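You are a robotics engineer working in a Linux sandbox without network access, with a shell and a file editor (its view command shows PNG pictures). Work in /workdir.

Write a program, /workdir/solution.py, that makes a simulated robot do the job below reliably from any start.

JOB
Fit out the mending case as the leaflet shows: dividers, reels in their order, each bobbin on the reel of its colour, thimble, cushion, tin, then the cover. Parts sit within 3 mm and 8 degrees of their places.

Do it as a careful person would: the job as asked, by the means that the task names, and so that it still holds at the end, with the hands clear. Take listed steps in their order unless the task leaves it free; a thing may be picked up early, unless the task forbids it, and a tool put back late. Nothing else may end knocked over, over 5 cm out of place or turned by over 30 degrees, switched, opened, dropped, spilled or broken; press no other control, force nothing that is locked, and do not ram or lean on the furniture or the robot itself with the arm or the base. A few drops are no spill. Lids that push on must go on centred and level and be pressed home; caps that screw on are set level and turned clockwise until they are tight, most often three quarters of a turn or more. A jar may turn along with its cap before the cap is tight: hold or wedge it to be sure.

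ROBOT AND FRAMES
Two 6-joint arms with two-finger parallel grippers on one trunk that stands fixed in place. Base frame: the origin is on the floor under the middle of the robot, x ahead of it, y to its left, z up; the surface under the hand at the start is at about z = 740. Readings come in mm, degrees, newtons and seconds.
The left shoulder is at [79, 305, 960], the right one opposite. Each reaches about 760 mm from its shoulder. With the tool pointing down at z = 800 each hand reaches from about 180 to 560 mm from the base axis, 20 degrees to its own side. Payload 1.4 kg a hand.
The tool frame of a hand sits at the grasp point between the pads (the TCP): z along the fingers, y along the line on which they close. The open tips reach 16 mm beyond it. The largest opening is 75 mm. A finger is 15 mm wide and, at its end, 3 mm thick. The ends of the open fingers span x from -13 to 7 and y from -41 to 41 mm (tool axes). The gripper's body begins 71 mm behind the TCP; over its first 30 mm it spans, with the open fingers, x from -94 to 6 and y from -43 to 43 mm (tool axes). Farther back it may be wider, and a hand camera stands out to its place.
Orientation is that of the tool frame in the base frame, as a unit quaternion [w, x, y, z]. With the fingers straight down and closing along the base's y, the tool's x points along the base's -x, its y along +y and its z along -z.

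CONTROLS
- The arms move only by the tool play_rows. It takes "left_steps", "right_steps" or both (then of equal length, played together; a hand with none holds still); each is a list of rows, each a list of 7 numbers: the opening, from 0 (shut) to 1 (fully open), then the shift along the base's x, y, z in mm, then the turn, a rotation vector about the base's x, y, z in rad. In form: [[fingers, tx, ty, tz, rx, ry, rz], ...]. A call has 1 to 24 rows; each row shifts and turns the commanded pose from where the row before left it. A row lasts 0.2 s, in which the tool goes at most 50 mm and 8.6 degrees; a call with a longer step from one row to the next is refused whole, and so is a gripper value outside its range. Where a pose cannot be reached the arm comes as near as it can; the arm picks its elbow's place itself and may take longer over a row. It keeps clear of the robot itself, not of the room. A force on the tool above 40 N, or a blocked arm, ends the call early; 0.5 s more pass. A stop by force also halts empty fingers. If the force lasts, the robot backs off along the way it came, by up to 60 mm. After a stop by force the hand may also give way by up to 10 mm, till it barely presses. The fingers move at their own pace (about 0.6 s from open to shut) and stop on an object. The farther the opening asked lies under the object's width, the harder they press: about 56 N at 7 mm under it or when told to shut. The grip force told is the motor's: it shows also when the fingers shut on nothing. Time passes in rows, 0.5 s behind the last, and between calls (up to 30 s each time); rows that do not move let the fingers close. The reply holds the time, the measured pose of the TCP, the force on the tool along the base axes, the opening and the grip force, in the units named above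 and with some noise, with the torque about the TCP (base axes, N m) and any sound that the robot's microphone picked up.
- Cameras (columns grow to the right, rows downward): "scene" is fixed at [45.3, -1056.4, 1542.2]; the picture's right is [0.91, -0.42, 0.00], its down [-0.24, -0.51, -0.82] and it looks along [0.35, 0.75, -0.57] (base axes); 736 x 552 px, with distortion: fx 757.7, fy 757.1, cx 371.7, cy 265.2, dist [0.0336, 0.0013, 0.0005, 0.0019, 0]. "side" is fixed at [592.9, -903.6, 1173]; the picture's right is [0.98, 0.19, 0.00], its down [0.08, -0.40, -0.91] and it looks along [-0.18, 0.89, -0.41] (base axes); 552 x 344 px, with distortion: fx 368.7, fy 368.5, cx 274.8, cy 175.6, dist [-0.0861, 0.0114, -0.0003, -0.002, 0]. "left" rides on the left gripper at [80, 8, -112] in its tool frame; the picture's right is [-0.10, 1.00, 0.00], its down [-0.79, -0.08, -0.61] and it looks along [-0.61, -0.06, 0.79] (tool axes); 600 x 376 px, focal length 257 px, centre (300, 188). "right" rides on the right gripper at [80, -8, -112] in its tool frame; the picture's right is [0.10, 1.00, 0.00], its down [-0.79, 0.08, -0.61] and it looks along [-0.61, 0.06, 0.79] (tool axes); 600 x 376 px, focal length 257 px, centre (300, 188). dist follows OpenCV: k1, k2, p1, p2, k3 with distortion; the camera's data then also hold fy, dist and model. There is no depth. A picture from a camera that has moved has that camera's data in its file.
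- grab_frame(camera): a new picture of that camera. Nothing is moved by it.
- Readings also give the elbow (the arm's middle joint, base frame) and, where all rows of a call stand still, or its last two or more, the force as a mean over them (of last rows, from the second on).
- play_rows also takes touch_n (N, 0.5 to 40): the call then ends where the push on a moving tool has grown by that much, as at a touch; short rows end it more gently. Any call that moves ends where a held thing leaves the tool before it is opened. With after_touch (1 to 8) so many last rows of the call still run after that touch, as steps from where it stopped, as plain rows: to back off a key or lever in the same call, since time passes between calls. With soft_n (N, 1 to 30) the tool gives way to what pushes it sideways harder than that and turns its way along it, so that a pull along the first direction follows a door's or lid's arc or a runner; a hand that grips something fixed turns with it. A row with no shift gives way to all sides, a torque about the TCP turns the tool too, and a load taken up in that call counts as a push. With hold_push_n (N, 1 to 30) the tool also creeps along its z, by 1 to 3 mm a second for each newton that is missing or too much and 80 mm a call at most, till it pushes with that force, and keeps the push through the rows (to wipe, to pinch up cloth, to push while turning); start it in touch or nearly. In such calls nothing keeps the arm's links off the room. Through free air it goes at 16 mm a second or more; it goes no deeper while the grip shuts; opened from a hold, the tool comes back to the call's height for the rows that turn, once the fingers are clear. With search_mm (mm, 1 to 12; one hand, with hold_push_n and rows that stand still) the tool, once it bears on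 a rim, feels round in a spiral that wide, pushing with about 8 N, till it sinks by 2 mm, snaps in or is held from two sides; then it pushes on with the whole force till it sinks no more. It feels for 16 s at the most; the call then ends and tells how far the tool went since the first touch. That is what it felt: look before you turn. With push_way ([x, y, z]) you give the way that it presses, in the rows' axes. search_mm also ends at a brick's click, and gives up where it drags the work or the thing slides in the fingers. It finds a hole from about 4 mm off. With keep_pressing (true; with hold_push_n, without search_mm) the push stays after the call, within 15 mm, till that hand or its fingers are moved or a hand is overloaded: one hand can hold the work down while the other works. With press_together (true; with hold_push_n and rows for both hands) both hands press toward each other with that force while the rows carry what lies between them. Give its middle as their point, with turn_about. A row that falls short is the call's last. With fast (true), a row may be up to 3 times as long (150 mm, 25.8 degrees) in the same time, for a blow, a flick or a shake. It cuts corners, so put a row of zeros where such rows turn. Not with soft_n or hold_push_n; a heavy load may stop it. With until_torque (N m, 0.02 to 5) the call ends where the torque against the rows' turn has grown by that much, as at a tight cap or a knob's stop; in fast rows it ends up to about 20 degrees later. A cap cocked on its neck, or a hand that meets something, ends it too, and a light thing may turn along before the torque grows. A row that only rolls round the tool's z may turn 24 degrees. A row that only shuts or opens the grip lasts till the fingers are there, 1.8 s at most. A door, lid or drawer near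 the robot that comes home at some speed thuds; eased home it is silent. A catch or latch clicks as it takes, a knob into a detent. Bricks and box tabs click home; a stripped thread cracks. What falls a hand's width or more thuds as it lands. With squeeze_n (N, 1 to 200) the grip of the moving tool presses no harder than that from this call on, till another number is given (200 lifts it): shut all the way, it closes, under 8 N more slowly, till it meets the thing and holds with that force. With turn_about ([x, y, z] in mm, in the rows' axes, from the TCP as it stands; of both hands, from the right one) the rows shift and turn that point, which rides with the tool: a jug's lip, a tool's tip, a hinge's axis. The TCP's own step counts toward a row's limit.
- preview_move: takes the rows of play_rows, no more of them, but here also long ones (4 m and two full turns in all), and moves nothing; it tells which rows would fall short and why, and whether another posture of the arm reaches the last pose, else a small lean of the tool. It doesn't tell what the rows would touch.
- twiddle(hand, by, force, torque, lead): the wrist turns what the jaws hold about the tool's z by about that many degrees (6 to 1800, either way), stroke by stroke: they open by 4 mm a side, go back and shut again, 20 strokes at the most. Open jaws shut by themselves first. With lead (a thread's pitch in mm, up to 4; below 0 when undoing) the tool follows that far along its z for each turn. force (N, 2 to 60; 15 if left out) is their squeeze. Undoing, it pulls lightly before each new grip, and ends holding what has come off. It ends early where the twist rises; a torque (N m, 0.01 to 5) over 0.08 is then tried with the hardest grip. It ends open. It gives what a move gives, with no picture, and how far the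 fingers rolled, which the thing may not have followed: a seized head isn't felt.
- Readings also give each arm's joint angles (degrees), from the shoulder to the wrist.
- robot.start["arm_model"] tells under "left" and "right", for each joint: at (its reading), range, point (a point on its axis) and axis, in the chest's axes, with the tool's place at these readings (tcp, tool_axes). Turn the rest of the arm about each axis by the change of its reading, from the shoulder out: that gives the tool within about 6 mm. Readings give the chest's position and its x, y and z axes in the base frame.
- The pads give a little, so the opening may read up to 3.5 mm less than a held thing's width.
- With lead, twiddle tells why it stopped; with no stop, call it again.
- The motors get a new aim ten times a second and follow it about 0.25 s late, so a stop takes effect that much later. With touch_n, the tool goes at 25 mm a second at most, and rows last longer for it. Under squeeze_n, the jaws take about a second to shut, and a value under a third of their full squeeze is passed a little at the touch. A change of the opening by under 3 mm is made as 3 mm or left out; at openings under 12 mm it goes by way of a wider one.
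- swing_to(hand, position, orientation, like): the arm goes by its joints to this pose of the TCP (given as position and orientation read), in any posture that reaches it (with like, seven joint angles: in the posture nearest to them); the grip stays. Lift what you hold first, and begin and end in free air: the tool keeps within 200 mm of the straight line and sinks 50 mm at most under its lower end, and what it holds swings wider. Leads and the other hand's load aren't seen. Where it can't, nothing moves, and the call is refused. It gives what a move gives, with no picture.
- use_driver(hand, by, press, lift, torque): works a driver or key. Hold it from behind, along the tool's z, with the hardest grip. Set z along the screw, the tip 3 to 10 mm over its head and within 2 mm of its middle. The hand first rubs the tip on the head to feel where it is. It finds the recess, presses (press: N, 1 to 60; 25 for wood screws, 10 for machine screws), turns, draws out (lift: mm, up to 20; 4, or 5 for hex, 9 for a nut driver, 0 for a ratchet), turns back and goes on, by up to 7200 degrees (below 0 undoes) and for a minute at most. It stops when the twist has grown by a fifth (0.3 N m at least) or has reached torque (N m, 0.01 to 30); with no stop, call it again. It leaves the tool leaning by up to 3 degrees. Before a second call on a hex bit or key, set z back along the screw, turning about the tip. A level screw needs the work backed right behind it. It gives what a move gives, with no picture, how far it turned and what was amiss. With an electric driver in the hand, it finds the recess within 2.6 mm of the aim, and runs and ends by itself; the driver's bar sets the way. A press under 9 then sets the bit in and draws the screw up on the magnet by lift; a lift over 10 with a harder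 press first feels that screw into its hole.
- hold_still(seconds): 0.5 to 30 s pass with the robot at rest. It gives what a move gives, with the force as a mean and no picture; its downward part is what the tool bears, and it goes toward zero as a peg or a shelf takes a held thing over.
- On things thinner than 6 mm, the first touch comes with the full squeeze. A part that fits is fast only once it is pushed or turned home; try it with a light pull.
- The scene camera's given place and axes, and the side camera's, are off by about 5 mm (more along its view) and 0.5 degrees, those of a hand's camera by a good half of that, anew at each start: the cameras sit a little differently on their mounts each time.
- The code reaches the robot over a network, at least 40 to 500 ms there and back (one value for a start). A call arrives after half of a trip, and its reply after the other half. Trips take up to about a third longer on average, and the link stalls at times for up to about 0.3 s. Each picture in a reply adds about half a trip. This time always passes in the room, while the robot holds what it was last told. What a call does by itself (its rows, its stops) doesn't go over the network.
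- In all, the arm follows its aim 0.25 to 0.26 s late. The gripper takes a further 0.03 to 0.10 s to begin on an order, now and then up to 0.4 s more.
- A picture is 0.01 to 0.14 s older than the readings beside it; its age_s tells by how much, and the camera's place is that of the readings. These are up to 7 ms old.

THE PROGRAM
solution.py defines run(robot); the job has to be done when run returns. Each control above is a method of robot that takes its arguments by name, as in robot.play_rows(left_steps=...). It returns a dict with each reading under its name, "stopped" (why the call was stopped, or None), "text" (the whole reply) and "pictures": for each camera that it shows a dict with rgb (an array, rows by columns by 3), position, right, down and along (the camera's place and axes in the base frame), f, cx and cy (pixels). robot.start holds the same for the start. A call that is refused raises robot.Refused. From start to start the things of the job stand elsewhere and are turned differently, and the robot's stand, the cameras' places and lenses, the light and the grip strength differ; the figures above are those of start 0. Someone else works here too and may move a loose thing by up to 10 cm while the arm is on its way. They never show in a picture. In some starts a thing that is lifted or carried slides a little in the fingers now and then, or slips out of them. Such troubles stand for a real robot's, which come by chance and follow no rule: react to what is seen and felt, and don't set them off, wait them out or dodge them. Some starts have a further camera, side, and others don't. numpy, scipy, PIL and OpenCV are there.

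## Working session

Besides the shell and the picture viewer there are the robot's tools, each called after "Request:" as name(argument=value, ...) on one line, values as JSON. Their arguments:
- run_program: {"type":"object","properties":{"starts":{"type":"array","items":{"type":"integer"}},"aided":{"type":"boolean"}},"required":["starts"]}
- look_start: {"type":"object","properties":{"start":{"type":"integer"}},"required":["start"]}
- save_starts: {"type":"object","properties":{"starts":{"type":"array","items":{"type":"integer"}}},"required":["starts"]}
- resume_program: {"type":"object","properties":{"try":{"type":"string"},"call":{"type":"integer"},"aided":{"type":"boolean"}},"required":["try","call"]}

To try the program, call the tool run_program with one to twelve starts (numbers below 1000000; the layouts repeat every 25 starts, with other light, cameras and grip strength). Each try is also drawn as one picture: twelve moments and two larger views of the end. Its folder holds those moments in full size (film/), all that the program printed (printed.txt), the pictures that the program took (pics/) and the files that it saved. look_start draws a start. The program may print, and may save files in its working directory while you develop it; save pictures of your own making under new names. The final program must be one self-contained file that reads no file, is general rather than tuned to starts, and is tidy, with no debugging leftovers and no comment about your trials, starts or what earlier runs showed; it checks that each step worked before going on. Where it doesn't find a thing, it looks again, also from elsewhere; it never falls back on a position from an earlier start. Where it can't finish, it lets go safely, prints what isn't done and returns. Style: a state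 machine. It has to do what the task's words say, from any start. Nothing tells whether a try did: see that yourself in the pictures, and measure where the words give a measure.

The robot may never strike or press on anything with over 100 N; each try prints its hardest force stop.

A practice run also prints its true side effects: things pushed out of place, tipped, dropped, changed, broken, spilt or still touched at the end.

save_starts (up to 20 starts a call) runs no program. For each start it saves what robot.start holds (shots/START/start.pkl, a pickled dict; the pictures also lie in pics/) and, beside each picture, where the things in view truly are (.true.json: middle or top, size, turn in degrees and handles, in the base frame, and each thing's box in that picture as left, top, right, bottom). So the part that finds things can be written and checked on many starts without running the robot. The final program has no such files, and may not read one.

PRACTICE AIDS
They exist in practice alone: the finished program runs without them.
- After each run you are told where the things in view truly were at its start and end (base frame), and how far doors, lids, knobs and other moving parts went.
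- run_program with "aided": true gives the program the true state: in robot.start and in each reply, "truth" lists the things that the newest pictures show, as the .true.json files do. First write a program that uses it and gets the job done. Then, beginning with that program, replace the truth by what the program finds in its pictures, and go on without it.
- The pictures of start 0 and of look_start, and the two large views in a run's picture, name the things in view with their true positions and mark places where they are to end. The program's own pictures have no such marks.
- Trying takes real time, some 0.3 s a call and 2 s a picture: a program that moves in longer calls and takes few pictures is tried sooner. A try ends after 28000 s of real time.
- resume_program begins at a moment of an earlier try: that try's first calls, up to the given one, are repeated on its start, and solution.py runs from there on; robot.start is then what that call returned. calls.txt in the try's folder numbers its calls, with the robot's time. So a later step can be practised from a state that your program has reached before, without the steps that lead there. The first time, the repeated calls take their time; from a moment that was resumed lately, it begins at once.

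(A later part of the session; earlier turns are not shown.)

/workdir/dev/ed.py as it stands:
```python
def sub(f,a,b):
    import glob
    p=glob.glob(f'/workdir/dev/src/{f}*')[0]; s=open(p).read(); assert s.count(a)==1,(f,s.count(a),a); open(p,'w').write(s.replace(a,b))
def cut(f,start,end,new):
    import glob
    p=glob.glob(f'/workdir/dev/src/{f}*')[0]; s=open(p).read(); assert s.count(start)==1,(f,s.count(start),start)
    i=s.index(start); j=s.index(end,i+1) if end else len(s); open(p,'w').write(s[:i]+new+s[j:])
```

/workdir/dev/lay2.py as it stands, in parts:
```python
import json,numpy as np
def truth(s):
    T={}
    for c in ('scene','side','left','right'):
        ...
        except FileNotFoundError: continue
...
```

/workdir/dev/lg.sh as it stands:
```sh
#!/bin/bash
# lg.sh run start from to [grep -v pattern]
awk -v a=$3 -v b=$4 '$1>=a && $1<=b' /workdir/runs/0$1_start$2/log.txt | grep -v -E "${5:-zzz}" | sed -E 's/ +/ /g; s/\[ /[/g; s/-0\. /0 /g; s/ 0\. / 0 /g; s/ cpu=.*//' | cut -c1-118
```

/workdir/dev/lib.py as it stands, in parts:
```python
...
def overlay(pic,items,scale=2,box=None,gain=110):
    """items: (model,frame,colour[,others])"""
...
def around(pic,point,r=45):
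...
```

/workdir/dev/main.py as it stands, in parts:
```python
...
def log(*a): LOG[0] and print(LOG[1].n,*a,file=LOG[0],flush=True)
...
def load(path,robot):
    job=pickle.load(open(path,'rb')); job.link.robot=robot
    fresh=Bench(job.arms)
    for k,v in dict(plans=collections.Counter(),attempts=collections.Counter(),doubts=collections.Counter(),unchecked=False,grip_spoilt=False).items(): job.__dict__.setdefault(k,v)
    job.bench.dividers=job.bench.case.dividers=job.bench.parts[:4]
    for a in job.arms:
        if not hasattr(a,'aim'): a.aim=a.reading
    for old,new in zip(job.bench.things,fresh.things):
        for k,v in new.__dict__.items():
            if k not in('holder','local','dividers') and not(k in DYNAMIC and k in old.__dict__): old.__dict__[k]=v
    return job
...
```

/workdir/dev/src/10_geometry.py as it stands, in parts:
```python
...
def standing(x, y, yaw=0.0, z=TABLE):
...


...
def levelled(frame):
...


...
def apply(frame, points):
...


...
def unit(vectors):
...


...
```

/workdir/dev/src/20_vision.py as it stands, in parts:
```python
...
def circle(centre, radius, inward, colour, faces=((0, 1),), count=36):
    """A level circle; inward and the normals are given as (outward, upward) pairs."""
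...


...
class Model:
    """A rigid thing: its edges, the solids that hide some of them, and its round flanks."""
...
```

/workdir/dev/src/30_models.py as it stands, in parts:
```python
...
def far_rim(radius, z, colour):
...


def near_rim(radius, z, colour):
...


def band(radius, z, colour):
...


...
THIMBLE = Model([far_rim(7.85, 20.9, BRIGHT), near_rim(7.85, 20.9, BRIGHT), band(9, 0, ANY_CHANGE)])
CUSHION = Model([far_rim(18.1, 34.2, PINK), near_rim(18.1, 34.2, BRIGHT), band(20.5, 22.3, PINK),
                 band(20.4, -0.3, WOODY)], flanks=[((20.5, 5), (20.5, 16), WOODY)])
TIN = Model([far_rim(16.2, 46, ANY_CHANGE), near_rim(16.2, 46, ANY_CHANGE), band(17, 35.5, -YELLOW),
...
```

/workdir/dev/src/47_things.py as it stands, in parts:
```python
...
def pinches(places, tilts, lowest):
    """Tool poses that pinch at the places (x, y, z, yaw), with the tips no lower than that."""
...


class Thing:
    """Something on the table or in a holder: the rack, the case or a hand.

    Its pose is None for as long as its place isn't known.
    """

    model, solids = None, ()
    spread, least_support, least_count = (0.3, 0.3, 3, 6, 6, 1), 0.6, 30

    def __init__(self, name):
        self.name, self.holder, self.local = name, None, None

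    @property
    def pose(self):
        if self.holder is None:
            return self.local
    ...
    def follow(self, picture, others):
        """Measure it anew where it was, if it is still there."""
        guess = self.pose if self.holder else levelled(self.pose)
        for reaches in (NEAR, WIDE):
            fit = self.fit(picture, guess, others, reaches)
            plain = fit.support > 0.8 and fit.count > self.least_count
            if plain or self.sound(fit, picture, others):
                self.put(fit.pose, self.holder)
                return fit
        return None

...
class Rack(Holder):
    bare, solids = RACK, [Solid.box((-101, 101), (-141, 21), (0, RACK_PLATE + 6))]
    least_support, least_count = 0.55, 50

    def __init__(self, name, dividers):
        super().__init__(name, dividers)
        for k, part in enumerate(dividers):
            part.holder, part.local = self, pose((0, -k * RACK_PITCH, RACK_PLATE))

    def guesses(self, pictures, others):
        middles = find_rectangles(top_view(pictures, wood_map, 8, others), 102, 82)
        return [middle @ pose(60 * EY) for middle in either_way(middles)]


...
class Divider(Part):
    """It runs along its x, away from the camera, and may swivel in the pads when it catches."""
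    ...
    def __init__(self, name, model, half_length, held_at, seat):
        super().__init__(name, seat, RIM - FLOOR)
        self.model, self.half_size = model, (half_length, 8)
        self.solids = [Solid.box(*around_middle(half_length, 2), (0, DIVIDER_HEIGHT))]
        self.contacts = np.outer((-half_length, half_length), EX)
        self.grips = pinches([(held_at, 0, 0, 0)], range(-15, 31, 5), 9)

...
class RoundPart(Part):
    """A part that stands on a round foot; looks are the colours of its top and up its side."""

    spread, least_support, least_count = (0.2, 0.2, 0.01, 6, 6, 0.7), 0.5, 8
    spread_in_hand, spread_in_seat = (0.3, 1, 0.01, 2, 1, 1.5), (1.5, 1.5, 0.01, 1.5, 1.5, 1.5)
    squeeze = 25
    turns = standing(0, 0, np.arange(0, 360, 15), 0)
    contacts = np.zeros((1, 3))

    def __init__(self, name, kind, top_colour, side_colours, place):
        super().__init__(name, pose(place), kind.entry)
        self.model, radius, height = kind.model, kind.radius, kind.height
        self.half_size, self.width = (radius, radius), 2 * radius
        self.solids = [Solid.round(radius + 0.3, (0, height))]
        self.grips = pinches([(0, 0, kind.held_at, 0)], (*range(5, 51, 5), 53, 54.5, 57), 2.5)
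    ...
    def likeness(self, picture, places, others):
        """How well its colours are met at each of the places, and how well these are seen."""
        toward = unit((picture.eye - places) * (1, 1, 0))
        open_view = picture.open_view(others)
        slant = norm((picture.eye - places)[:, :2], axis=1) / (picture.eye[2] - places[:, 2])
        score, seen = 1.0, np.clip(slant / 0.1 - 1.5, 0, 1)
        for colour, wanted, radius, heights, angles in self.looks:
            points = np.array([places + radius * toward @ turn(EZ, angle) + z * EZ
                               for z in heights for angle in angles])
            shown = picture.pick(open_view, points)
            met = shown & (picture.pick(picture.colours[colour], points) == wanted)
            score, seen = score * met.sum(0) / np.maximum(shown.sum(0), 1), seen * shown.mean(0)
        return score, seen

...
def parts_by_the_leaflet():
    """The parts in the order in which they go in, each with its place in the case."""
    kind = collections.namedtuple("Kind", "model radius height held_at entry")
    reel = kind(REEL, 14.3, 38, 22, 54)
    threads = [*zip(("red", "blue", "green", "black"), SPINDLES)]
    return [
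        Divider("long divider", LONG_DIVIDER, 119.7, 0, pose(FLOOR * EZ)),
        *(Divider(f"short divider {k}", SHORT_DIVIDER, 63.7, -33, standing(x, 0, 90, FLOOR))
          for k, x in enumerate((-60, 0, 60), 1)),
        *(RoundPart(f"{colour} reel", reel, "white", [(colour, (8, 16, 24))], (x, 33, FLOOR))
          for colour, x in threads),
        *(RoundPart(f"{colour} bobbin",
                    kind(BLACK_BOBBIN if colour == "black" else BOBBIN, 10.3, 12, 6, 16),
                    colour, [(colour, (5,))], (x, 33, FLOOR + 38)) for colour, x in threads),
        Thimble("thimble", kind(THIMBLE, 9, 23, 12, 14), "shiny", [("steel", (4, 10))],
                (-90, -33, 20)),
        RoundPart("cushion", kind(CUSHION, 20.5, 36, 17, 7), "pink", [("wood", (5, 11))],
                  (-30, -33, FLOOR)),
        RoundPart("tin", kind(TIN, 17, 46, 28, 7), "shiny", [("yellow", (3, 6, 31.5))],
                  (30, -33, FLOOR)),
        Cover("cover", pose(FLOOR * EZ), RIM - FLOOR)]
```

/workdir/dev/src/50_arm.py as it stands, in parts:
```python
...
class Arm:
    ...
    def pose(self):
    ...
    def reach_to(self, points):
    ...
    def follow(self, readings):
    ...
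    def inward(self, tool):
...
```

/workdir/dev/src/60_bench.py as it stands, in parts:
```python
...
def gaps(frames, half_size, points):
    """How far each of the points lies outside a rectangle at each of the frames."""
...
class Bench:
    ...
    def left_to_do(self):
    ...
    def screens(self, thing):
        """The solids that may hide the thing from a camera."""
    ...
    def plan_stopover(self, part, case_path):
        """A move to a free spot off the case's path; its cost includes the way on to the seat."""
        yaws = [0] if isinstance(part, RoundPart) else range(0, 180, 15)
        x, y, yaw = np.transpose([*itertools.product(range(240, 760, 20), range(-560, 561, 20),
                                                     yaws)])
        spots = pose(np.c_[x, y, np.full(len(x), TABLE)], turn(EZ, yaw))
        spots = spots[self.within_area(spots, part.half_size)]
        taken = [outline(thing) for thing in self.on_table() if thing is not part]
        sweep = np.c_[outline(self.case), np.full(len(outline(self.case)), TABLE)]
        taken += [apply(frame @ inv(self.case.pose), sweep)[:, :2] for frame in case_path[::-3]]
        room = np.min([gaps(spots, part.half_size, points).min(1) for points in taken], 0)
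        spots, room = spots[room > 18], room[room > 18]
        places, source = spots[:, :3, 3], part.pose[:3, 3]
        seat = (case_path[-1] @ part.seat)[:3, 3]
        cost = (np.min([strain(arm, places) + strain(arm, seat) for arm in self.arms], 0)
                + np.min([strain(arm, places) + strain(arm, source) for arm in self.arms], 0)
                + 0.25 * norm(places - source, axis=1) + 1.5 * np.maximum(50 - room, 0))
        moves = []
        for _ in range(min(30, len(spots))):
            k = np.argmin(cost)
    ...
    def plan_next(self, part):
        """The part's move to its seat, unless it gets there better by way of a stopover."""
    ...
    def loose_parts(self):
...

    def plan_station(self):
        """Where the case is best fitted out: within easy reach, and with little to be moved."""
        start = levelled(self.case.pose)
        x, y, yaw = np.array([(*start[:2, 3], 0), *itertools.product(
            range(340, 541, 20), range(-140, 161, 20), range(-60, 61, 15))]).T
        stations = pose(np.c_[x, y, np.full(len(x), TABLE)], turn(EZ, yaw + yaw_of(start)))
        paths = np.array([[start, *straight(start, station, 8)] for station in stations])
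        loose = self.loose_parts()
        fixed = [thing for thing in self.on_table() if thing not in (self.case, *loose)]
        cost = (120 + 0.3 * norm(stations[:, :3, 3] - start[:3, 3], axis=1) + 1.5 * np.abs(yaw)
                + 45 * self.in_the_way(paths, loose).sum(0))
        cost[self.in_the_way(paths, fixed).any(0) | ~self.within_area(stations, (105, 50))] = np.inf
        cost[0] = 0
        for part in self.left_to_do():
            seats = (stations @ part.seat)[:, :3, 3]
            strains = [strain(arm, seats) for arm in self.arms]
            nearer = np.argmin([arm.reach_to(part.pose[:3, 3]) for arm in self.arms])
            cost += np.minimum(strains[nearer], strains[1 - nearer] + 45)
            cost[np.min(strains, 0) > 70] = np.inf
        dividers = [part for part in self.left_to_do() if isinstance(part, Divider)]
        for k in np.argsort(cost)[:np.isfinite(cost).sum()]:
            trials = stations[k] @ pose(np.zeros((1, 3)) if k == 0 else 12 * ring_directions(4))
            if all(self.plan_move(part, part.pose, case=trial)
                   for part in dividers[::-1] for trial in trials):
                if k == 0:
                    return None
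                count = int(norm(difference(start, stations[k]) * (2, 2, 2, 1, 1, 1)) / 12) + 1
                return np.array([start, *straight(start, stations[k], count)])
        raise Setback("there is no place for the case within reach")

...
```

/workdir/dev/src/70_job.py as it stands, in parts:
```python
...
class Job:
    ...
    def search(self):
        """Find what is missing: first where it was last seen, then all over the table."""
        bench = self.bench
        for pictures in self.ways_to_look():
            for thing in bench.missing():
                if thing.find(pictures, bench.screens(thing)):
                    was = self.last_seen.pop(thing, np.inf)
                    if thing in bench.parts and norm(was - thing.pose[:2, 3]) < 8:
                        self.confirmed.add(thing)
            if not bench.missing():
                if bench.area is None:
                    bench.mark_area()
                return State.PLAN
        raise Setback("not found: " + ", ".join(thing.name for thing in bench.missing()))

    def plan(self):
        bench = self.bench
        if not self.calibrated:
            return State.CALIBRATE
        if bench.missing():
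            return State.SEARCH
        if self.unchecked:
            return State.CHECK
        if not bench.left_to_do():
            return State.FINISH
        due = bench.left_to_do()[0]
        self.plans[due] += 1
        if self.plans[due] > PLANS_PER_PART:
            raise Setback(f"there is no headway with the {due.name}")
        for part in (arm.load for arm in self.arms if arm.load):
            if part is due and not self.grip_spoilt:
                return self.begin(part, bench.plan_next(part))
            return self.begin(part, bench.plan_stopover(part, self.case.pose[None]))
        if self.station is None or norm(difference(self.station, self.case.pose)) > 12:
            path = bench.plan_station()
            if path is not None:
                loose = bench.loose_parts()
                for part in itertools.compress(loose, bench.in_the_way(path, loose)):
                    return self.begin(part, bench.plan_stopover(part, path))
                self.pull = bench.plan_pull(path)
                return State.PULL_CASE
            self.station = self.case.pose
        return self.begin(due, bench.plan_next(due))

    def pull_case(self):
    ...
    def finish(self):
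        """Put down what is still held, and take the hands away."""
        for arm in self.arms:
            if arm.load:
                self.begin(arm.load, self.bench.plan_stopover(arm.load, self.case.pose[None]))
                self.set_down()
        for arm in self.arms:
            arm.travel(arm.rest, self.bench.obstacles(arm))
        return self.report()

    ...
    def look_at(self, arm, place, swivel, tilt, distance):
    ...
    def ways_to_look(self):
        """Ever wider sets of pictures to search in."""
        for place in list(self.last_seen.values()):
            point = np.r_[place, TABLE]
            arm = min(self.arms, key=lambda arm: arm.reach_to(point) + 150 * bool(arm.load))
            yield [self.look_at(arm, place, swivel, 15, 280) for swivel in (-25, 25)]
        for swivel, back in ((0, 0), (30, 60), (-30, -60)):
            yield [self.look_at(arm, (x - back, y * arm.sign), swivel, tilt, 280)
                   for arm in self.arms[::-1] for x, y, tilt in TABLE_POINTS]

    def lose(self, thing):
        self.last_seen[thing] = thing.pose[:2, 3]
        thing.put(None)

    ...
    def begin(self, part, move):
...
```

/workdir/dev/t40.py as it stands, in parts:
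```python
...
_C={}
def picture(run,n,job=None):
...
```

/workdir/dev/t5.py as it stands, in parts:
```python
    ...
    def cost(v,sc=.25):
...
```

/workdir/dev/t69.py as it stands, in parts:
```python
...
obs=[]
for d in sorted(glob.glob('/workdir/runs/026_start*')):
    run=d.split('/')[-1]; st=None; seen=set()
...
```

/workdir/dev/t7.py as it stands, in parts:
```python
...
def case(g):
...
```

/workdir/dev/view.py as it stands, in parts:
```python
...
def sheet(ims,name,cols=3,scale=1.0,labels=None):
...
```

View /workdir/v/a.png

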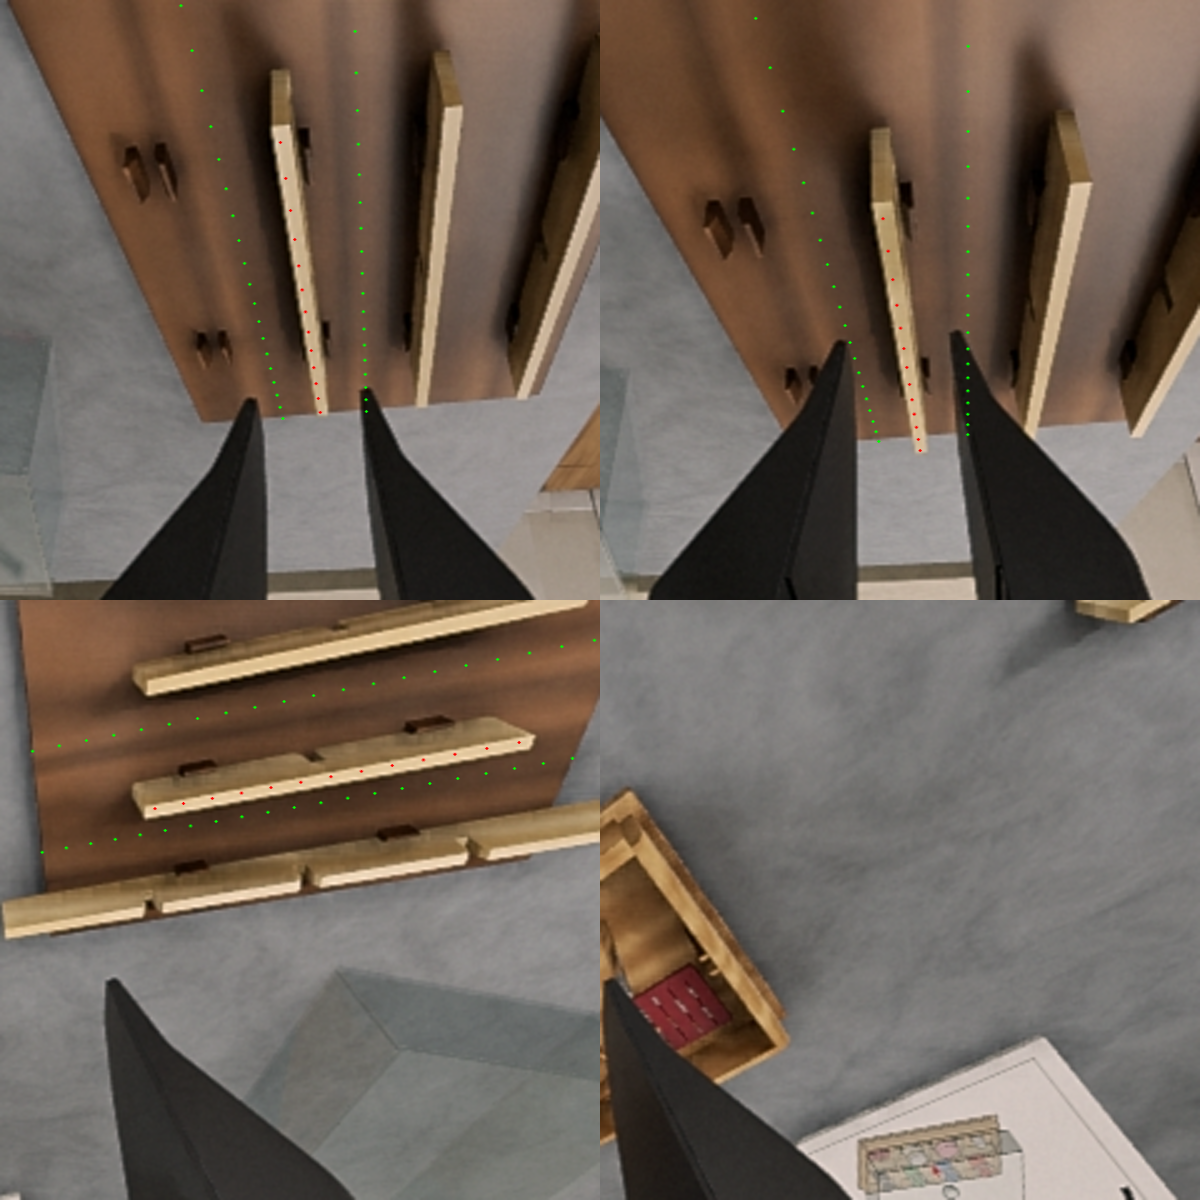

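```bash
cd /workdir/dev; python - <<'E'
from ed import *
sub('47','''        self.grips = pinches([(held_at, 0, 0, 0)], range(-15, 31, 5), 9)''','''        self.grips = pinches([(held_at[0], 0, 0, 0)], range(-15, 31, 5), held_at[1])''')
sub('47','''LONG_DIVIDER, 119.7, 0, pose''','''LONG_DIVIDER, 119.7, (0, 9), pose''')
sub('47','''        *(Divider(f"short divider {k}", SHORT_DIVIDER, 63.7, -33, standing(x, 0, 90, FLOOR))''','''        *(Divider(f"short divider {k}", SHORT_DIVIDER, 63.7, (-27, 11), standing(x, 0, 90, FLOOR))''')
sub('47','''Solid.box((-101, 101), (-141, 21), (0, RACK_PLATE + 6))]''','''Solid.box((-101, 101), (-141, 21), (0, RACK_PLATE + 6))]''')
E
grep -h "found green bobbin" ../runs/034_start48/log.txt | head -3; ./lg.sh 34 40 608 690 "STATE PLAN|RECOVER|fit case|SEARCH"; grep -h "found black bobbin" ../runs/034_start40/log.txt | head -1; grep -h "STATE PICK .* bobbin" ../runs/0[23]*/log.txt | awk '$8>=45{print $4,$8}' | sort | uniq -c
```

```text
102    found green bobbin [714.2  27.2 740.1] 0.0
580    found green bobbin [710.2  31.1 740. ] -0.0
586    found green bobbin [709.8  29.8 740. ] 0.0
611 STATE CHECK t=763
613 fit green bobbin 3 0.83 42 [0.1 -0.4 0 0.6 0.1 0.4]
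613 PRINT in place: green bobbin
613 STATE PICK black bobbin right tilt 55 cost 100 from [749. -271.] yaw 0 to [580. -280.] yaw 15 seat False t=765
617 fit black bobbin 3 0.05 2 [0. 0 0 -2.7 0.5 -0.1]
617 fit black bobbin 5 0.69 19 [0. 0 0 -7.3 0.3 -0.3]
617 PRINT PICK: the black bobbin is not where it was
624 found black bobbin [747.9 -271.3 740. ] -0.0
624 STATE PICK black bobbin right tilt 55 cost 100 from [748. -271.] yaw -0 to [580. -280.] yaw 15 seat False t=778
628 fit black bobbin 3 0.39 11 [0 0 0. -4.4 1.3 -0.3]
628 fit black bobbin 5 0.79 20 [0 0 0 -5.9 1.1 -0.3]
631 fit black bobbin 3 0.49 16 [0. 0 0 -5.2 0.4 -0.2]
631 fit black bobbin 5 0.49 16 [0. 0 0 -5.2 0.4 -0.2]
633 PRINT PICK: the fingers missed the black bobbin
635 STATE PICK black bobbin right tilt 53 cost 99 from [742. -270.] yaw -0 to [580. -280.] yaw 15 seat False t=794
639 fit black bobbin 3 0.22 8 [0 0 0 -2.5 0.6 -0.1]
639 fit black bobbin 5 0.22 8 [0. 0 0. -2.6 0.6 -0.1]
639 PRINT PICK: the black bobbin is not where it was
646 found black bobbin [765.3 -268.3 740. ] 0.0
646 STATE PICK black bobbin right tilt 55 cost 130 from [765. -268.] yaw 0 to [580. -260.] yaw 15 seat False t=806
650 fit black bobbin 3 0.77 18 [0. 0 0 -1.6 -2. -0.1]
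650 fit black bobbin 5 0.77 18 [0. 0 0 -1.6 -2.1 -0.1]
650 PRINT PICK: the black bobbin is not where it was
657 found black bobbin [765. -270.5 739.9] -0.0
657 STATE PICK black bobbin right tilt 55 cost 129 from [765. -271.] yaw -0 to [580. -280.] yaw 15 seat False t=819
661 fit black bobbin 3 0.56 20 [0 0 0. 0.1 -0.9 -0.2]
664 fit black bobbin 3 0.02 1 [0. 0 0 -0.3 0.1 0 ]
664 fit black bobbin 5 0.58 19 [0 0 0 -7. -0.8 -0.4]
667 PRINT PICK: the fingers missed the black bobbin
669 STATE PICK black bobbin right tilt 55 cost 129 from [765. -271.] yaw -0 to [580. -280.] yaw 15 seat False t=835
673 fit black bobbin 3 0.26 6 [0 0 0 -1.1 -0.2 0 ]
673 fit black bobbin 5 0.30 6 [0 0 0. -3.2 -0.4 -0.1]
673 PRINT PICK: the black bobbin is not where it was
680 found black bobbin [785.1 -270.5 740. ] 0.0
680 PRINT PLAN: no way was found to move the black bobbin
686 found black bobbin [783.5 -271.9 740. ] 0.0
686 PRINT PLAN: no way was found to move the black bobbin
102    found black bobbin [ 749.2 -270.9  740. ] 0.0
      3 black 45
      1 black 53
      7 black 55
      2 blue 45
      5 red 50
```

```bash
cd /workdir/dev
cat > t76.py <<'E'
from lib import *
import t40,glob,main
obs=[]
for d in sorted(glob.glob('/workdir/runs/034_start*')+glob.glob('/workdir/runs/026_start*')):
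    run=d.split('/')[-1]; cur=None; seen=set()
    for l in open(d+'/log.txt'):
        w=l.split()
        if len(w)>2 and w[1]=='STATE':
            cur=None
            if w[2]=='PICK' and 'divider' not in l and 'cover' not in l and int(w[w.index('tilt')+1])>=35: cur=int(w[w.index('tilt')+1]); k=0
            continue
        if cur and len(w)>2 and w[1]=='hold': cur=None
        if cur and len(w)>2 and w[1]=='fit' and int(w[0]) not in seen:
            n=int(w[0]); seen.add(n); job,p=t40.picture(run,n); part=job.move.part; p.arm=None
            obs.append((run,n,cur,k,part.name,levelled(part.pose),p,job.bench.screens(part))); k+=1
    t40._C.clear()
pickle.dump(obs,open('/tmp/far76.pk','wb')); print(len(obs))
E
timeout 580 python t76.py
cat > t77.py <<'E'
from lib import *
obs=pickle.load(open('/tmp/far76.pk','rb')); P={p.name:p for p in parts_by_the_leaflet()}
prev={}
for run,n,tilt,k,name,g0,p,others in obs:
    if tilt<45: continue
    part=P[name]; out=unit((g0[:3,3]-p.eye)*(1,1,0)); s=f'{run[-2:]} {n} {name[:9]:9} t{tilt} s{(p.eye[2]-TABLE)/norm((p.eye-g0[:3,3])[:2]):.2f}'
    for j,sp in enumerate(((6,6,.7),(3,3,3))):
        g=g0 if k==0 else levelled(prev[j]); part.put(g); part.spread=(.2,.2,.01,*sp)
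        f=part.follow(p,others); ok=f is not None; f=f or part.fit(p,g,others,WIDE)
        prev[j]=f.pose if ok else g; d=f.pose[:3,3]-g0[:3,3]; s+=f' | {"ok" if ok else "--"} {f.support:.2f} d{d@out:5.1f} z{d[2]:4.1f}'
    print(s)
E
python t77.py
```

```text
77
25 546 blue bobb t45 s0.80 | ok 0.97 d -1.7 z-0.0 | ok 0.97 d -1.4 z-0.3
25 549 blue bobb t45 s0.47 | ok 0.95 d -1.9 z-0.3 | ok 0.96 d -1.1 z-0.7
29 377 red reel  t45 s0.83 | ok 0.83 d -3.9 z-0.8 | ok 0.97 d -3.2 z-1.4
29 380 red reel  t45 s0.52 | -- 0.37 d -8.9 z-0.1 | ok 0.98 d -4.0 z-2.9
29 391 red reel  t45 s0.85 | ok 0.81 d -6.6 z-0.3 | ok 0.84 d -5.3 z-1.6
29 394 red reel  t45 s0.52 | ok 0.72 d -8.6 z-1.8 | ok 1.00 d -7.1 z-2.5
29 788 cushion   t50 s0.72 | ok 0.67 d -0.0 z 0.7 | ok 0.68 d -0.8 z 1.1
29 791 cushion   t50 s0.42 | -- 0.34 d -1.6 z-0.1 | -- 0.35 d -1.3 z-0.2
29 802 cushion   t50 s0.72 | -- 0.47 d  1.6 z 0.4 | ok 0.68 d -1.2 z 1.9
29 805 cushion   t50 s0.42 | -- 0.36 d -1.6 z-0.1 | -- 0.36 d -1.3 z-0.2
33 575 black bob t45 s0.76 | ok 1.00 d -1.1 z-0.3 | ok 1.00 d -0.2 z-1.0
33 578 black bob t45 s0.44 | ok 0.99 d -3.5 z-0.4 | ok 1.00 d -1.0 z-1.6
33 685 cushion   t53 s0.66 | ok 0.54 d -2.7 z-0.5 | ok 0.61 d -1.2 z-1.4
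33 688 cushion   t53 s0.35 | -- 0.27 d -5.3 z-0.2 | -- 0.39 d -2.0 z-1.6
33 699 cushion   t53 s0.66 | ok 0.57 d -3.2 z-0.6 | ok 0.61 d -2.0 z-1.3
33 702 cushion   t53 s0.35 | -- 0.27 d -6.0 z-0.2 | -- 0.37 d -2.4 z-1.8
35 377 red reel  t45 s0.91 | ok 0.95 d -1.3 z-0.1 | ok 1.00 d -0.7 z-0.4
35 380 red reel  t45 s0.56 | ok 1.00 d -0.4 z-1.0 | ok 1.00 d -0.1 z-1.1
37 505 blue reel t57 s0.64 | ok 0.92 d -3.3 z 0.3 | ok 0.87 d -3.2 z 0.2
37 508 blue reel t57 s0.33 | ok 0.77 d -1.6 z-0.7 | -- 0.77 d -1.4 z-0.8
37 608 black ree t53 s0.71 | ok 0.93 d -2.5 z 0.1 | ok 0.93 d -2.3 z 0.0
37 611 black ree t53 s0.40 | ok 0.85 d -2.6 z 0.1 | ok 0.85 d -2.6 z 0.1
38 411 blue reel t45 s0.84 | ok 0.96 d  0.5 z-0.2 | ok 0.95 d  0.7 z-0.4
38 414 blue reel t45 s0.54 | ok 0.82 d  0.6 z-0.0 | ok 0.82 d  0.6 z-0.0
38 467 green ree t50 s0.77 | ok 0.96 d -0.9 z 0.2 | ok 0.96 d -1.2 z 0.3
38 470 green ree t50 s0.45 | ok 1.00 d -0.8 z-0.3 | ok 1.00 d -0.8 z-0.3
40 617 black bob t55 s0.61 | -- 0.69 d -7.3 z-0.3 | ok 1.00 d -1.7 z-3.1
40 628 black bob t55 s0.62 | ok 0.79 d -5.9 z-0.3 | ok 1.00 d -1.2 z-2.7
40 631 black bob t55 s0.30 | -- 0.49 d-11.1 z-0.2 | -- 0.71 d -2.4 z-3.3
40 639 black bob t53 s0.61 | -- 0.22 d -2.6 z-0.1 | -- 0.22 d -0.6 z-1.1
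40 650 black bob t55 s0.63 | -- 0.77 d -1.7 z-0.1 | ok 0.90 d  0.5 z-1.2
40 661 black bob t55 s0.61 | ok 0.56 d  0.0 z-0.2 | ok 1.00 d  3.0 z-2.2
40 664 black bob t55 s0.29 | -- 0.58 d -7.0 z-0.4 | -- 0.77 d  1.5 z-3.2
40 673 black bob t55 s0.64 | -- 0.30 d -3.2 z-0.1 | -- 0.29 d -0.8 z-1.4
46 642 cushion   t57 s0.61 | ok 0.56 d -3.7 z-0.1 | ok 0.53 d -1.7 z-0.9
46 645 cushion   t57 s0.30 | -- 0.37 d -4.9 z-0.4 | -- 0.36 d -3.3 z-1.1
46 658 cushion   t57 s0.62 | ok 0.57 d -2.7 z-0.1 | ok 0.59 d -2.1 z-0.4
46 661 cushion   t57 s0.29 | -- 0.37 d -3.1 z-0.3 | -- 0.38 d -2.5 z-0.6
46 720 tin       t45 s0.87 | ok 0.73 d  1.1 z-0.1 | ok 0.70 d  1.0 z-0.1
46 723 tin       t45 s0.61 | -- 0.08 d  0.8 z-0.0 | -- 0.08 d  1.1 z-0.1
46 734 tin       t50 s0.80 | ok 0.80 d  1.2 z-0.4 | ok 0.81 d  1.6 z-0.6
46 737 tin       t50 s0.50 | ok 0.66 d -0.8 z 0.7 | ok 0.67 d -1.0 z 0.8
48 369 blue reel t45 s0.88 | ok 0.75 d -3.8 z 0.0 | ok 0.74 d -1.3 z-1.3
48 372 blue reel t45 s0.55 | -- 0.30 d -4.4 z-0.2 | ok 0.71 d -0.0 z-2.8
48 383 blue reel t45 s0.89 | ok 0.74 d -4.4 z-0.0 | ok 0.70 d -1.5 z-1.6
48 386 blue reel t45 s0.55 | -- 0.32 d -4.5 z-0.2 | ok 0.71 d -0.4 z-2.8
54 352 red reel  t45 s0.86 | ok 0.98 d -2.7 z-0.7 | ok 1.00 d -1.9 z-1.3
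54 355 red reel  t45 s0.53 | -- 0.34 d -6.6 z-0.0 | ok 0.98 d -1.6 z-3.0
54 366 red reel  t45 s0.84 | ok 0.99 d -3.5 z-0.3 | ok 0.99 d -3.1 z-0.6
54 369 red reel  t45 s0.54 | -- 0.33 d -7.4 z-0.4 | ok 1.00 d -3.4 z-2.8
54 525 red bobbi t50 s0.66 | ok 0.51 d -6.7 z-0.5 | ok 0.97 d -1.0 z-4.3
54 528 red bobbi t50 s0.34 | -- 0.10 d -9.7 z-0.1 | -- 0.10 d -1.8 z-2.5
54 539 red bobbi t50 s0.66 | ok 0.61 d -7.0 z-0.5 | ok 0.97 d -2.0 z-3.9
54 542 red bobbi t50 s0.34 | -- 0.09 d-10.6 z-0.2 | -- 0.10 d -2.7 z-2.5
54 553 red bobbi t50 s0.66 | ok 0.70 d -5.9 z-0.5 | ok 0.97 d -1.2 z-3.6
54 556 red bobbi t50 s0.35 | -- 0.09 d -9.4 z-0.2 | -- 0.11 d -2.0 z-2.5
54 756 cushion   t50 s0.71 | ok 0.66 d  0.5 z 0.6 | ok 0.68 d -0.1 z 1.0
54 759 cushion   t50 s0.41 | -- 0.39 d -0.8 z-0.3 | -- 0.39 d  0.1 z-0.9
54 770 cushion   t50 s0.74 | ok 0.68 d -2.0 z-0.0 | ok 0.67 d -1.8 z-0.2
54 773 cushion   t50 s0.41 | -- 0.37 d -3.3 z-0.3 | -- 0.38 d -2.1 z-1.0
```

```bash
cd /workdir/dev; cat > t78.py <<'E'
from lib import *
import os
os.path.exists('/workdir/v/a.png') and os.remove('/workdir/v/a.png')
obs=pickle.load(open('/tmp/far76.pk','rb')); P={p.name:p for p in parts_by_the_leaflet()}
ims=[];lab=[];prev=None
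for run,n,tilt,k,name,g0,p,others in obs:
    part=P[name]; g=g0 if k==0 else prev; f=part.fit(p,g,others,NEAR,(.2,.2,.01,3,3,3)); prev=f.pose
    if (int(run[-2:]),n) in ((54,525),(54,528),(46,720),(46,723),(54,756),(54,759),(40,631),(46,645),(37,508),(48,372)):
        ims.append(overlay(p,[(part.model,f.pose,(255,0,0))],2.2,around(p,apply(f.pose,15*EZ),55),130)); sc=part.likeness(p,f.pose[None,:3,3],others); lab.append(f'{run[-2:]} {n} {f.support:.2f} {sc[0][0]:.2f} {sc[1][0]:.2f}')
sheet(ims,'a',5,1,lab)
E
python t78.py && echo ok
```

```text
ok
```

View /workdir/v/a.png

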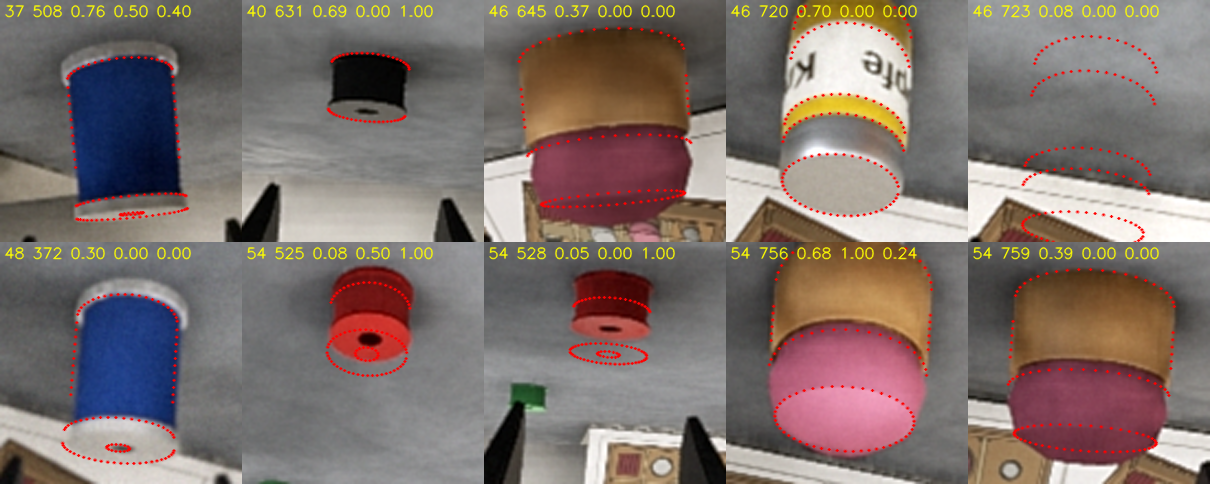

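```bash
cd /workdir/dev; python - <<'E'
from ed import *
sub('30','''CUSHION = Model([far_rim(18.1, 34.2, PINK), near_rim(18.1, 34.2, BRIGHT), band(20.5, 22.3, PINK),
                 band(20.4, -0.3, WOODY)], flanks=[((20.5, 5), (20.5, 16), WOODY)])''',
'''CUSHION = Model([circle((0, 0, 34.2), 18.1, IN, PINK, ((0.35, 1), IN), 48),
                 circle((0, 0, 34.2), 18.1, IN, BRIGHT, ((-0.35, 1), OUT), 48),
                 band(20.5, 22.3, PINK), band(20.4, -0.3, WOODY)],
                flanks=[((20.5, 5), (20.5, 16), WOODY)])''')
sub('47','''        guess = self.pose if self.holder else levelled(self.pose)
        for reaches in (NEAR, WIDE):
            fit = self.fit(picture, guess, others, reaches)
''','''        guesses, spread = [self.pose if self.holder else levelled(self.pose)], self.spread
        if self.spread_from_low_down and unit(picture.eye - self.pose[:3, 3])[2] < 0.67:
            guesses, spread = [*guesses, self.pose], self.spread_from_low_down
        for reaches in (NEAR, WIDE):
            fit = max((self.fit(picture, guess, others, reaches, spread) for guess in guesses),
                      key=lambda fit: fit.support)
''')
sub('47','''    Its pose is None for as long as its place isn't known.
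    """

    model, solids = None, ()
''','''    Its pose is None for as long as its place isn't known. A hand that looks from low down is far
    out, where its own height is less sure; that may call for another spread.
    """

    model, solids, spread_from_low_down = None, (), None
''')
sub('47','''    squeeze = 25
    turns = standing(0, 0, np.arange(0, 360, 15), 0)''','''    spread_from_low_down, squeeze = (0.2, 0.2, 0.01, 3, 3, 3), 25
    turns = standing(0, 0, np.arange(0, 360, 15), 0)''')
sub('47','''np.clip(slant / 0.1 - 1.5, 0, 1)
''','''np.clip(slant / 0.1 - 1.5, 0, 1) * (slant < 2.4)
''')
# lanes
sub('60','''    def plan_station(self):''','''    def lane(self, part):
        """The points over which a hand comes in low if it has to reach far out for the part."""
        place = part.pose[:3, 3]
        arm = min(self.arms, key=lambda arm: arm.reach_to(place))
        far = part.holder is None and arm.reach_to(place) > 625
        return place + np.outer(range(60, 181, 20) if far else [], arm.inward(part.pose))

    def lanes(self, but=None):
        return [lane for lane in map(self.lane, set(self.left_to_do()) - {but}) if len(lane)]

    def blockers(self, part):
        """The loose parts in the part's lane, the worst first."""
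        room = {other: gaps(other.pose, other.half_size, self.lane(part)).min(initial=np.inf)
                for other in self.loose_parts() if other is not part}
        return sorted((other for other in room if room[other] < 60), key=room.get)

    def plan_station(self):''')
sub('60','''        cost[0] = 0
        for part in self.left_to_do():
''','''        cost[0] = 0
        for lane in self.lanes():
            cost += 400 * (gaps(stations, self.case.half_size, lane).min(1) < 35)
        for part in self.left_to_do():
''')
sub('60','''        room = np.min([gaps(spots, part.half_size, points).min(1) for points in taken], 0)
''','''        room = np.min([*(gaps(spots, part.half_size, points).min(1) for points in taken),
                       *(gaps(spots, part.half_size, lane).min(1) - 42
                         for lane in self.lanes(but=part))], 0)
''')
sub('70','''        return self.begin(due, bench.plan_next(due))
''','''        move = bench.plan_next(due)
        for part in () if move else bench.blockers(due):
            return self.begin(part, bench.plan_stopover(part, self.case.pose[None]))
        return self.begin(due, move)
''')
E
sed -i 's/part.spread=(.2,.2,.01,\*sp)/part.spread_from_low_down=(.2,.2,.01,*sp)/; s/g=g0 if k==0 else levelled(prev\[j\])/g=g0 if k==0 else prev[j]/; s/if tilt<45: continue/pass/' t77.py; python t77.py | awk '{print}' | grep -E -e "-- [0-9.]+ d[ -.0-9]+ z[ -.0-9]+$" -e "^(54 5|40 6)"; cat t30.py | head -40
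```

```text
26 452 blue bobb t40 s0.56 | -- 0.00 d  1.6 z 0.2 | -- 0.00 d  0.7 z 0.9
28 490 green bob t40 s0.53 | -- 0.00 d -0.4 z 0.2 | -- 0.00 d -1.0 z 0.7
28 504 green bob t40 s0.53 | -- 0.31 d -1.0 z 0.2 | -- 0.28 d -1.2 z 0.7
40 617 black bob t55 s0.61 | -- 0.69 d -7.3 z-0.3 | ok 1.00 d -1.7 z-3.1
40 628 black bob t55 s0.62 | ok 0.79 d -5.9 z-0.3 | ok 1.00 d -1.2 z-2.7
40 631 black bob t55 s0.30 | ok 0.50 d-10.5 z-0.5 | ok 0.69 d -1.7 z-3.6
40 639 black bob t53 s0.61 | -- 0.22 d -2.6 z-0.1 | -- 0.22 d -2.6 z-0.1
40 650 black bob t55 s0.63 | -- 0.77 d -1.7 z-0.1 | ok 0.90 d  0.5 z-1.2
40 661 black bob t55 s0.61 | ok 0.56 d  0.0 z-0.2 | ok 1.00 d  3.0 z-2.2
40 664 black bob t55 s0.29 | ok 0.55 d -6.5 z-0.5 | ok 0.77 d  1.9 z-3.4
40 673 black bob t55 s0.64 | -- 0.30 d -3.2 z-0.1 | -- 0.30 d -3.2 z-0.1
46 723 tin       t45 s0.61 | -- 0.08 d  1.0 z-0.1 | -- 0.08 d  0.8 z-0.1
54 525 red bobbi t50 s0.66 | ok 0.51 d -6.7 z-0.5 | ok 0.97 d -1.0 z-4.3
54 528 red bobbi t50 s0.34 | -- 0.26 d-14.9 z-0.8 | ok 0.99 d -1.4 z-6.4
54 539 red bobbi t50 s0.66 | ok 0.61 d -7.0 z-0.5 | ok 0.97 d -2.0 z-3.9
54 542 red bobbi t50 s0.34 | -- 0.24 d-15.9 z-0.8 | ok 0.99 d -2.9 z-6.4
54 553 red bobbi t50 s0.66 | ok 0.70 d -5.9 z-0.5 | ok 0.97 d -1.2 z-3.6
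54 556 red bobbi t50 s0.35 | -- 0.26 d-15.0 z-0.9 | ok 0.99 d -2.3 z-6.3
"""planner dry run on the 25 layouts"""
from lib import *
from lay2 import truth
import time,sys
COV={0:(670,280,66,745,-149,-4.5),1:(720,352,141,772,-143,-4.5),6:(720,400,100,715,12,0),8:(725,405,128,823,-18,-3),11:(728,277,151,766,-127,4.5),13:(656,424,0,718,90,0),17:(800,283,71,841,-177,0)}
class R: Refused=Exception
def make(s):
    R.start=pickle.load(open(f'/workdir/shots/{s}/start.pkl','rb')); link=Link(R); arms=[Arm(link,'right'),Arm(link,'left')]; b=Bench(arms); T=truth(s)
    nm={'mending case':'case','long divider':'rack','pin cushion':'cushion','button tin':'tin'}
    for t in T:
        n=nm.get(t['name'],t['name'].replace('cotton ',''))
        for th in b.things:
            if th.name==n: th.put(standing(*t['centre'][:2],t['yaw']))
    if s in COV: c=COV[s]
    else:
        r=b.rack.pose[:2,3]; c=(r[0]+215,r[1]+20,100,max(max(t['centre'][0] for t in T)+75,b.case.pose[0,3]+170),-50,0)
    b.cover.put(standing(*c[:3])); b.leaflet.put(standing(*c[3:])); b.mark_area(); return b
def draw(b,img,col):
    for th in b.on_table():
        h=cv2.convexHull(((np.array([700,900])-outline(th)[:,::-1])/4*16).astype(np.int32)); cv2.polylines(img,[h],True,col,1,cv2.LINE_AA,4)
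if __name__=='__main__':
  ims=[]
  for s in eval(sys.argv[1]):
    b=make(s); t=time.time(); out=[]; img=np.zeros((180,340,3),np.uint8); draw(b,img,(255,255,255)); shown=False
    try:
      for it in range(40):
        if not b.left_to_do(): break
        path=None if shown else b.plan_station()
        if path is not None:
            L=b.loose_parts(); ob=[p for p,w in zip(L,b.in_the_way(path,L)) if w]
            if ob: m=b.plan_stopover(ob[0],path); m.part.put(m.target); out.append(f'clear {m.part.name} {m.arm.side[0]}{tilt_of(m.grip):.0f}')
            else: p=b.plan_pull(path); d=difference(p.path[0],p.path[-1]); b.case.put(p.path[-1]); out.append(f'PULL {p.arm.side[0]} {p.grip[:2,3].round()} t{tilt_of(p.grip):.0f} {d[2:5].round()} -> {b.case.pose[:2,3].round()} {len(p.path)}/{len(path)}')
            continue
        if not shown: draw(b,img,(0,255,0)); shown=True
        part=b.left_to_do()[0]; m=b.plan_next(part)
        if m.seating: part.put(b.case.pose@m.target,b.case)
        else: part.put(m.target)
        if part is b.cover and not m.seating: draw(b,img,(255,0,0))
        out.append(f"{'' if m.seating else '~'}{part.name[:1]}{part.name.split()[-1][:2]}:{m.arm.side[0]}{tilt_of(m.grip):.0f}/{m.cost:.0f}")
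    except Setback as e: out.append('SETBACK '+str(e))
```

```bash
cd /workdir/dev; python - <<'E'
from ed import *
sub('70','''                    was = self.last_seen.pop(thing, np.inf)
                    if thing in bench.parts and norm(was - thing.pose[:2, 3]) < 8:
                        self.confirmed.add(thing)
''','''                    was = self.last_seen.pop(thing, np.eye(4))
                    if thing in bench.parts and norm((was - thing.pose)[:2, 3]) < 8:
                        self.confirmed.add(thing)
''')
sub('70','''        for place in list(self.last_seen.values()):
            point = np.r_[place, TABLE]
            arm = min(self.arms, key=lambda arm: arm.reach_to(point) + 150 * bool(arm.load))
            yield [self.look_at(arm, place, swivel, 15, 280) for swivel in (-25, 25)]
''','''        for place in [frame[:3, 3] for frame in self.last_seen.values()]:
            arm = min(self.arms, key=lambda arm: arm.reach_to(place) + 150 * bool(arm.load))
            yield [self.look_at(arm, place[:2], swivel, 15, 280) for swivel in (-25, 25)]
''')
sub('70','''        self.last_seen[thing] = thing.pose[:2, 3]
''','''        self.last_seen[thing] = thing.pose
''')
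sub('70','''        """Put down what is still held, and take the hands away."""
        for arm in self.arms:
            if arm.load:
''','''        """Put down what is still held, and take the hands away."""
        for arm in self.arms:
            if arm.load:
                while self.last_seen:
                    Thing.put(*self.last_seen.popitem())
''')
s=open('t30.py').read()
s=s.replace("part=b.left_to_do()[0]; m=b.plan_next(part)\n","part=b.left_to_do()[0]; m=b.plan_next(part)\n        if not m and b.blockers(part): part=b.blockers(part)[0]; m=b.plan_stopover(part,b.case.pose[None]); out.append('BLOCKER')\n")
open('t30.py','w').write(s)
s=open('main.py').read()
s=s.replace("    job.bench.dividers=","    job.last_seen={k:(v if v.shape==(4,4) else standing(*v)) for k,v in job.last_seen.items()}\n    job.bench.dividers=")
open('main.py','w').write(s)
E
tail -5 t30.py | cut -c1-200; (timeout 570 python t30.py "range(0,12)" > /tmp/p1.txt 2>&1 &) ; timeout 570 python t30.py "range(12,25)" > /tmp/p2.txt 2>&1; sleep 20; cat /tmp/p1.txt /tmp/p2.txt | sed -E 's/ [a-z]{3}:[lr][0-9]+\/[0-9]{1,2}\b//g; s/ s[123]:[lr][0-9]+\/[0-9]{1,2}\b//g; s/PULL . \[[^]]*\] t[-0-9]+ /PULL /g; s/ +/ /g' | cut -c1-260
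```

```text
        if part is b.cover and not m.seating: draw(b,img,(255,0,0))
        out.append(f"{'' if m.seating else '~'}{part.name[:1]}{part.name.split()[-1][:2]}:{m.arm.side[0]}{tilt_of(m.grip):.0f}/{m.cost:.0f}")
    except Setback as e: out.append('SETBACK '+str(e))
    print(s,round(time.time()-t),' '.join(out),flush=True); ims.append(img)
  sheet(ims,'a',5,1,eval(sys.argv[1]))
0 9 clear thimble l15 PULL [ 0. -106. 30.] -> [460. -20.] 11/11 ~bbo:r40/89 ~cco:l40/110
1 4 ~bbo:r35/86 ~cco:l50/112
2 3
3 19 clear green reel r15 clear black reel l15 clear red bobbin r15 clear thimble l15 clear tin l15 PULL [ 15. -103. -145.] -> [400. 0.] 17/17 ~gbo:l40/90 ~cco:l50/111
4 18 clear black reel r15 clear black bobbin l15 PULL [ -60. -185. -24.] -> [480. 40.] 20/20 ~rre:r45/88 ~rbo:r40/105 ~gbo:r40/95 ~ccu:r55/101 ~cco:l65/301 ~cco:l65/146
5 26 clear blue reel r15 clear black reel l15 clear blue bobbin l15 PULL [ 60. -131. -99.] -> [440. 60.] 18/18 clear blue reel r15 clear black bobbin l30 PULL [ 30. -20. -140.] -> [420. -80.] 14/14 ~bre:l15/63 ~rbo:l45/93 ~cco:l45/111
6 9 clear tin l15 PULL [ 0. -94. -51.] -> [440. 60.] 10/10 ~bbo:r15/76 ~cco:l55/110
7 10 clear black reel r15 clear green bobbin r15 PULL [-30. -78. -78.] -> [400. 40.] 12/12
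8 11 clear green bobbin r15 clear tin l15 PULL [ 30. -138. -76.] -> [480. 60.] 16/16 ~bbo:r45/92 ~ccu:r55/101 ~cco:l55/124
9 15 clear blue reel r15 clear black reel r15 clear red bobbin l15 clear green bobbin r30 PULL [ 0. -99. -137.] -> [400. -40.] 16/16 ~cco:l35/98
10 10 clear black reel r15 clear cushion l15 PULL [ 0. -166. -28.] -> [440. 20.] 16/16 ~rre:r45/80 ~cco:l55/106
11 10 clear blue reel r15 clear red bobbin l15 clear thimble r15 PULL [ 0. -181. 10.] -> [440. 0.] 17/17 ~cco:l50/131
12 18 clear black reel r30 clear blue bobbin l15 clear black bobbin r15 clear thimble r15 clear tin r15 PULL [ 0. -148. -104.] -> [440. -20.] 17/17 ~bre:l57/82 ~cco:l70/113
13 12 clear black reel r15 clear black bobbin r15 PULL [ 15. -69. -49.] -> [420. 60.] 9/9 ~bre:r45/75 ~gre:r50/86 ~cco:l35/96
14 6 PULL [ -15. -126. -60.] -> [440. 40.] 13/13 ~cco:l45/112
15 11 clear thimble r15 PULL [ 15. -36. -84.] -> [480. 60.] 10/10 ~bre:r45/76 ~bre:r15/72 ~bbo:r55/126 ~cco:l60/123
16 7 PULL [ -15. -120. -70.] -> [420. 40.] 13/13 ~tth:r35/65 ~cco:l50/111
17 19 clear red reel r15 clear red bobbin r15 clear green bobbin l20 clear tin r15 PULL [ 0. -212. 13.] -> [480. -20.] 19/19 ~ccu:r35/94 ~cco:l70/414 cco:l40/320
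18 12 clear green bobbin l15 clear black bobbin l15 PULL [ 0. -83. -30.] -> [420. 100.] 9/9 ~bre:r45/75 ~bre:l40/75 ~cco:l55/112
19 10 clear cushion l15 PULL [ 15. -127. -92.] -> [480. 20.] 15/15 ~bre:r57/80 ~bre:r15/70 ~rbo:r40/92 ~bbo:r15/85 ~cco:l60/109
20 7 clear black reel r15 PULL [ 45. -106. 9.] -> [420. 0.] 13/13 s3:r30/106
21 9 clear green bobbin l15 PULL [ -15. -120. -74.] -> [380. 0.] 14/14 ~ccu:l57/104 ~tti:r45/76 ~cco:l60/106
22 8 clear cushion l15 PULL [ 0. -145. -38.] -> [380. 20.] 14/14 ~cco:l30/97
23 11 clear black reel r15 clear cushion r15 PULL [ 0. -81. -139.] -> [420. -40.] 15/15 ~bre:r45/74 ~gbo:l55/107 ~cco:l45/103
24 5 PULL [ 30. -53. 8.] -> [400. 40.] 8/8
```

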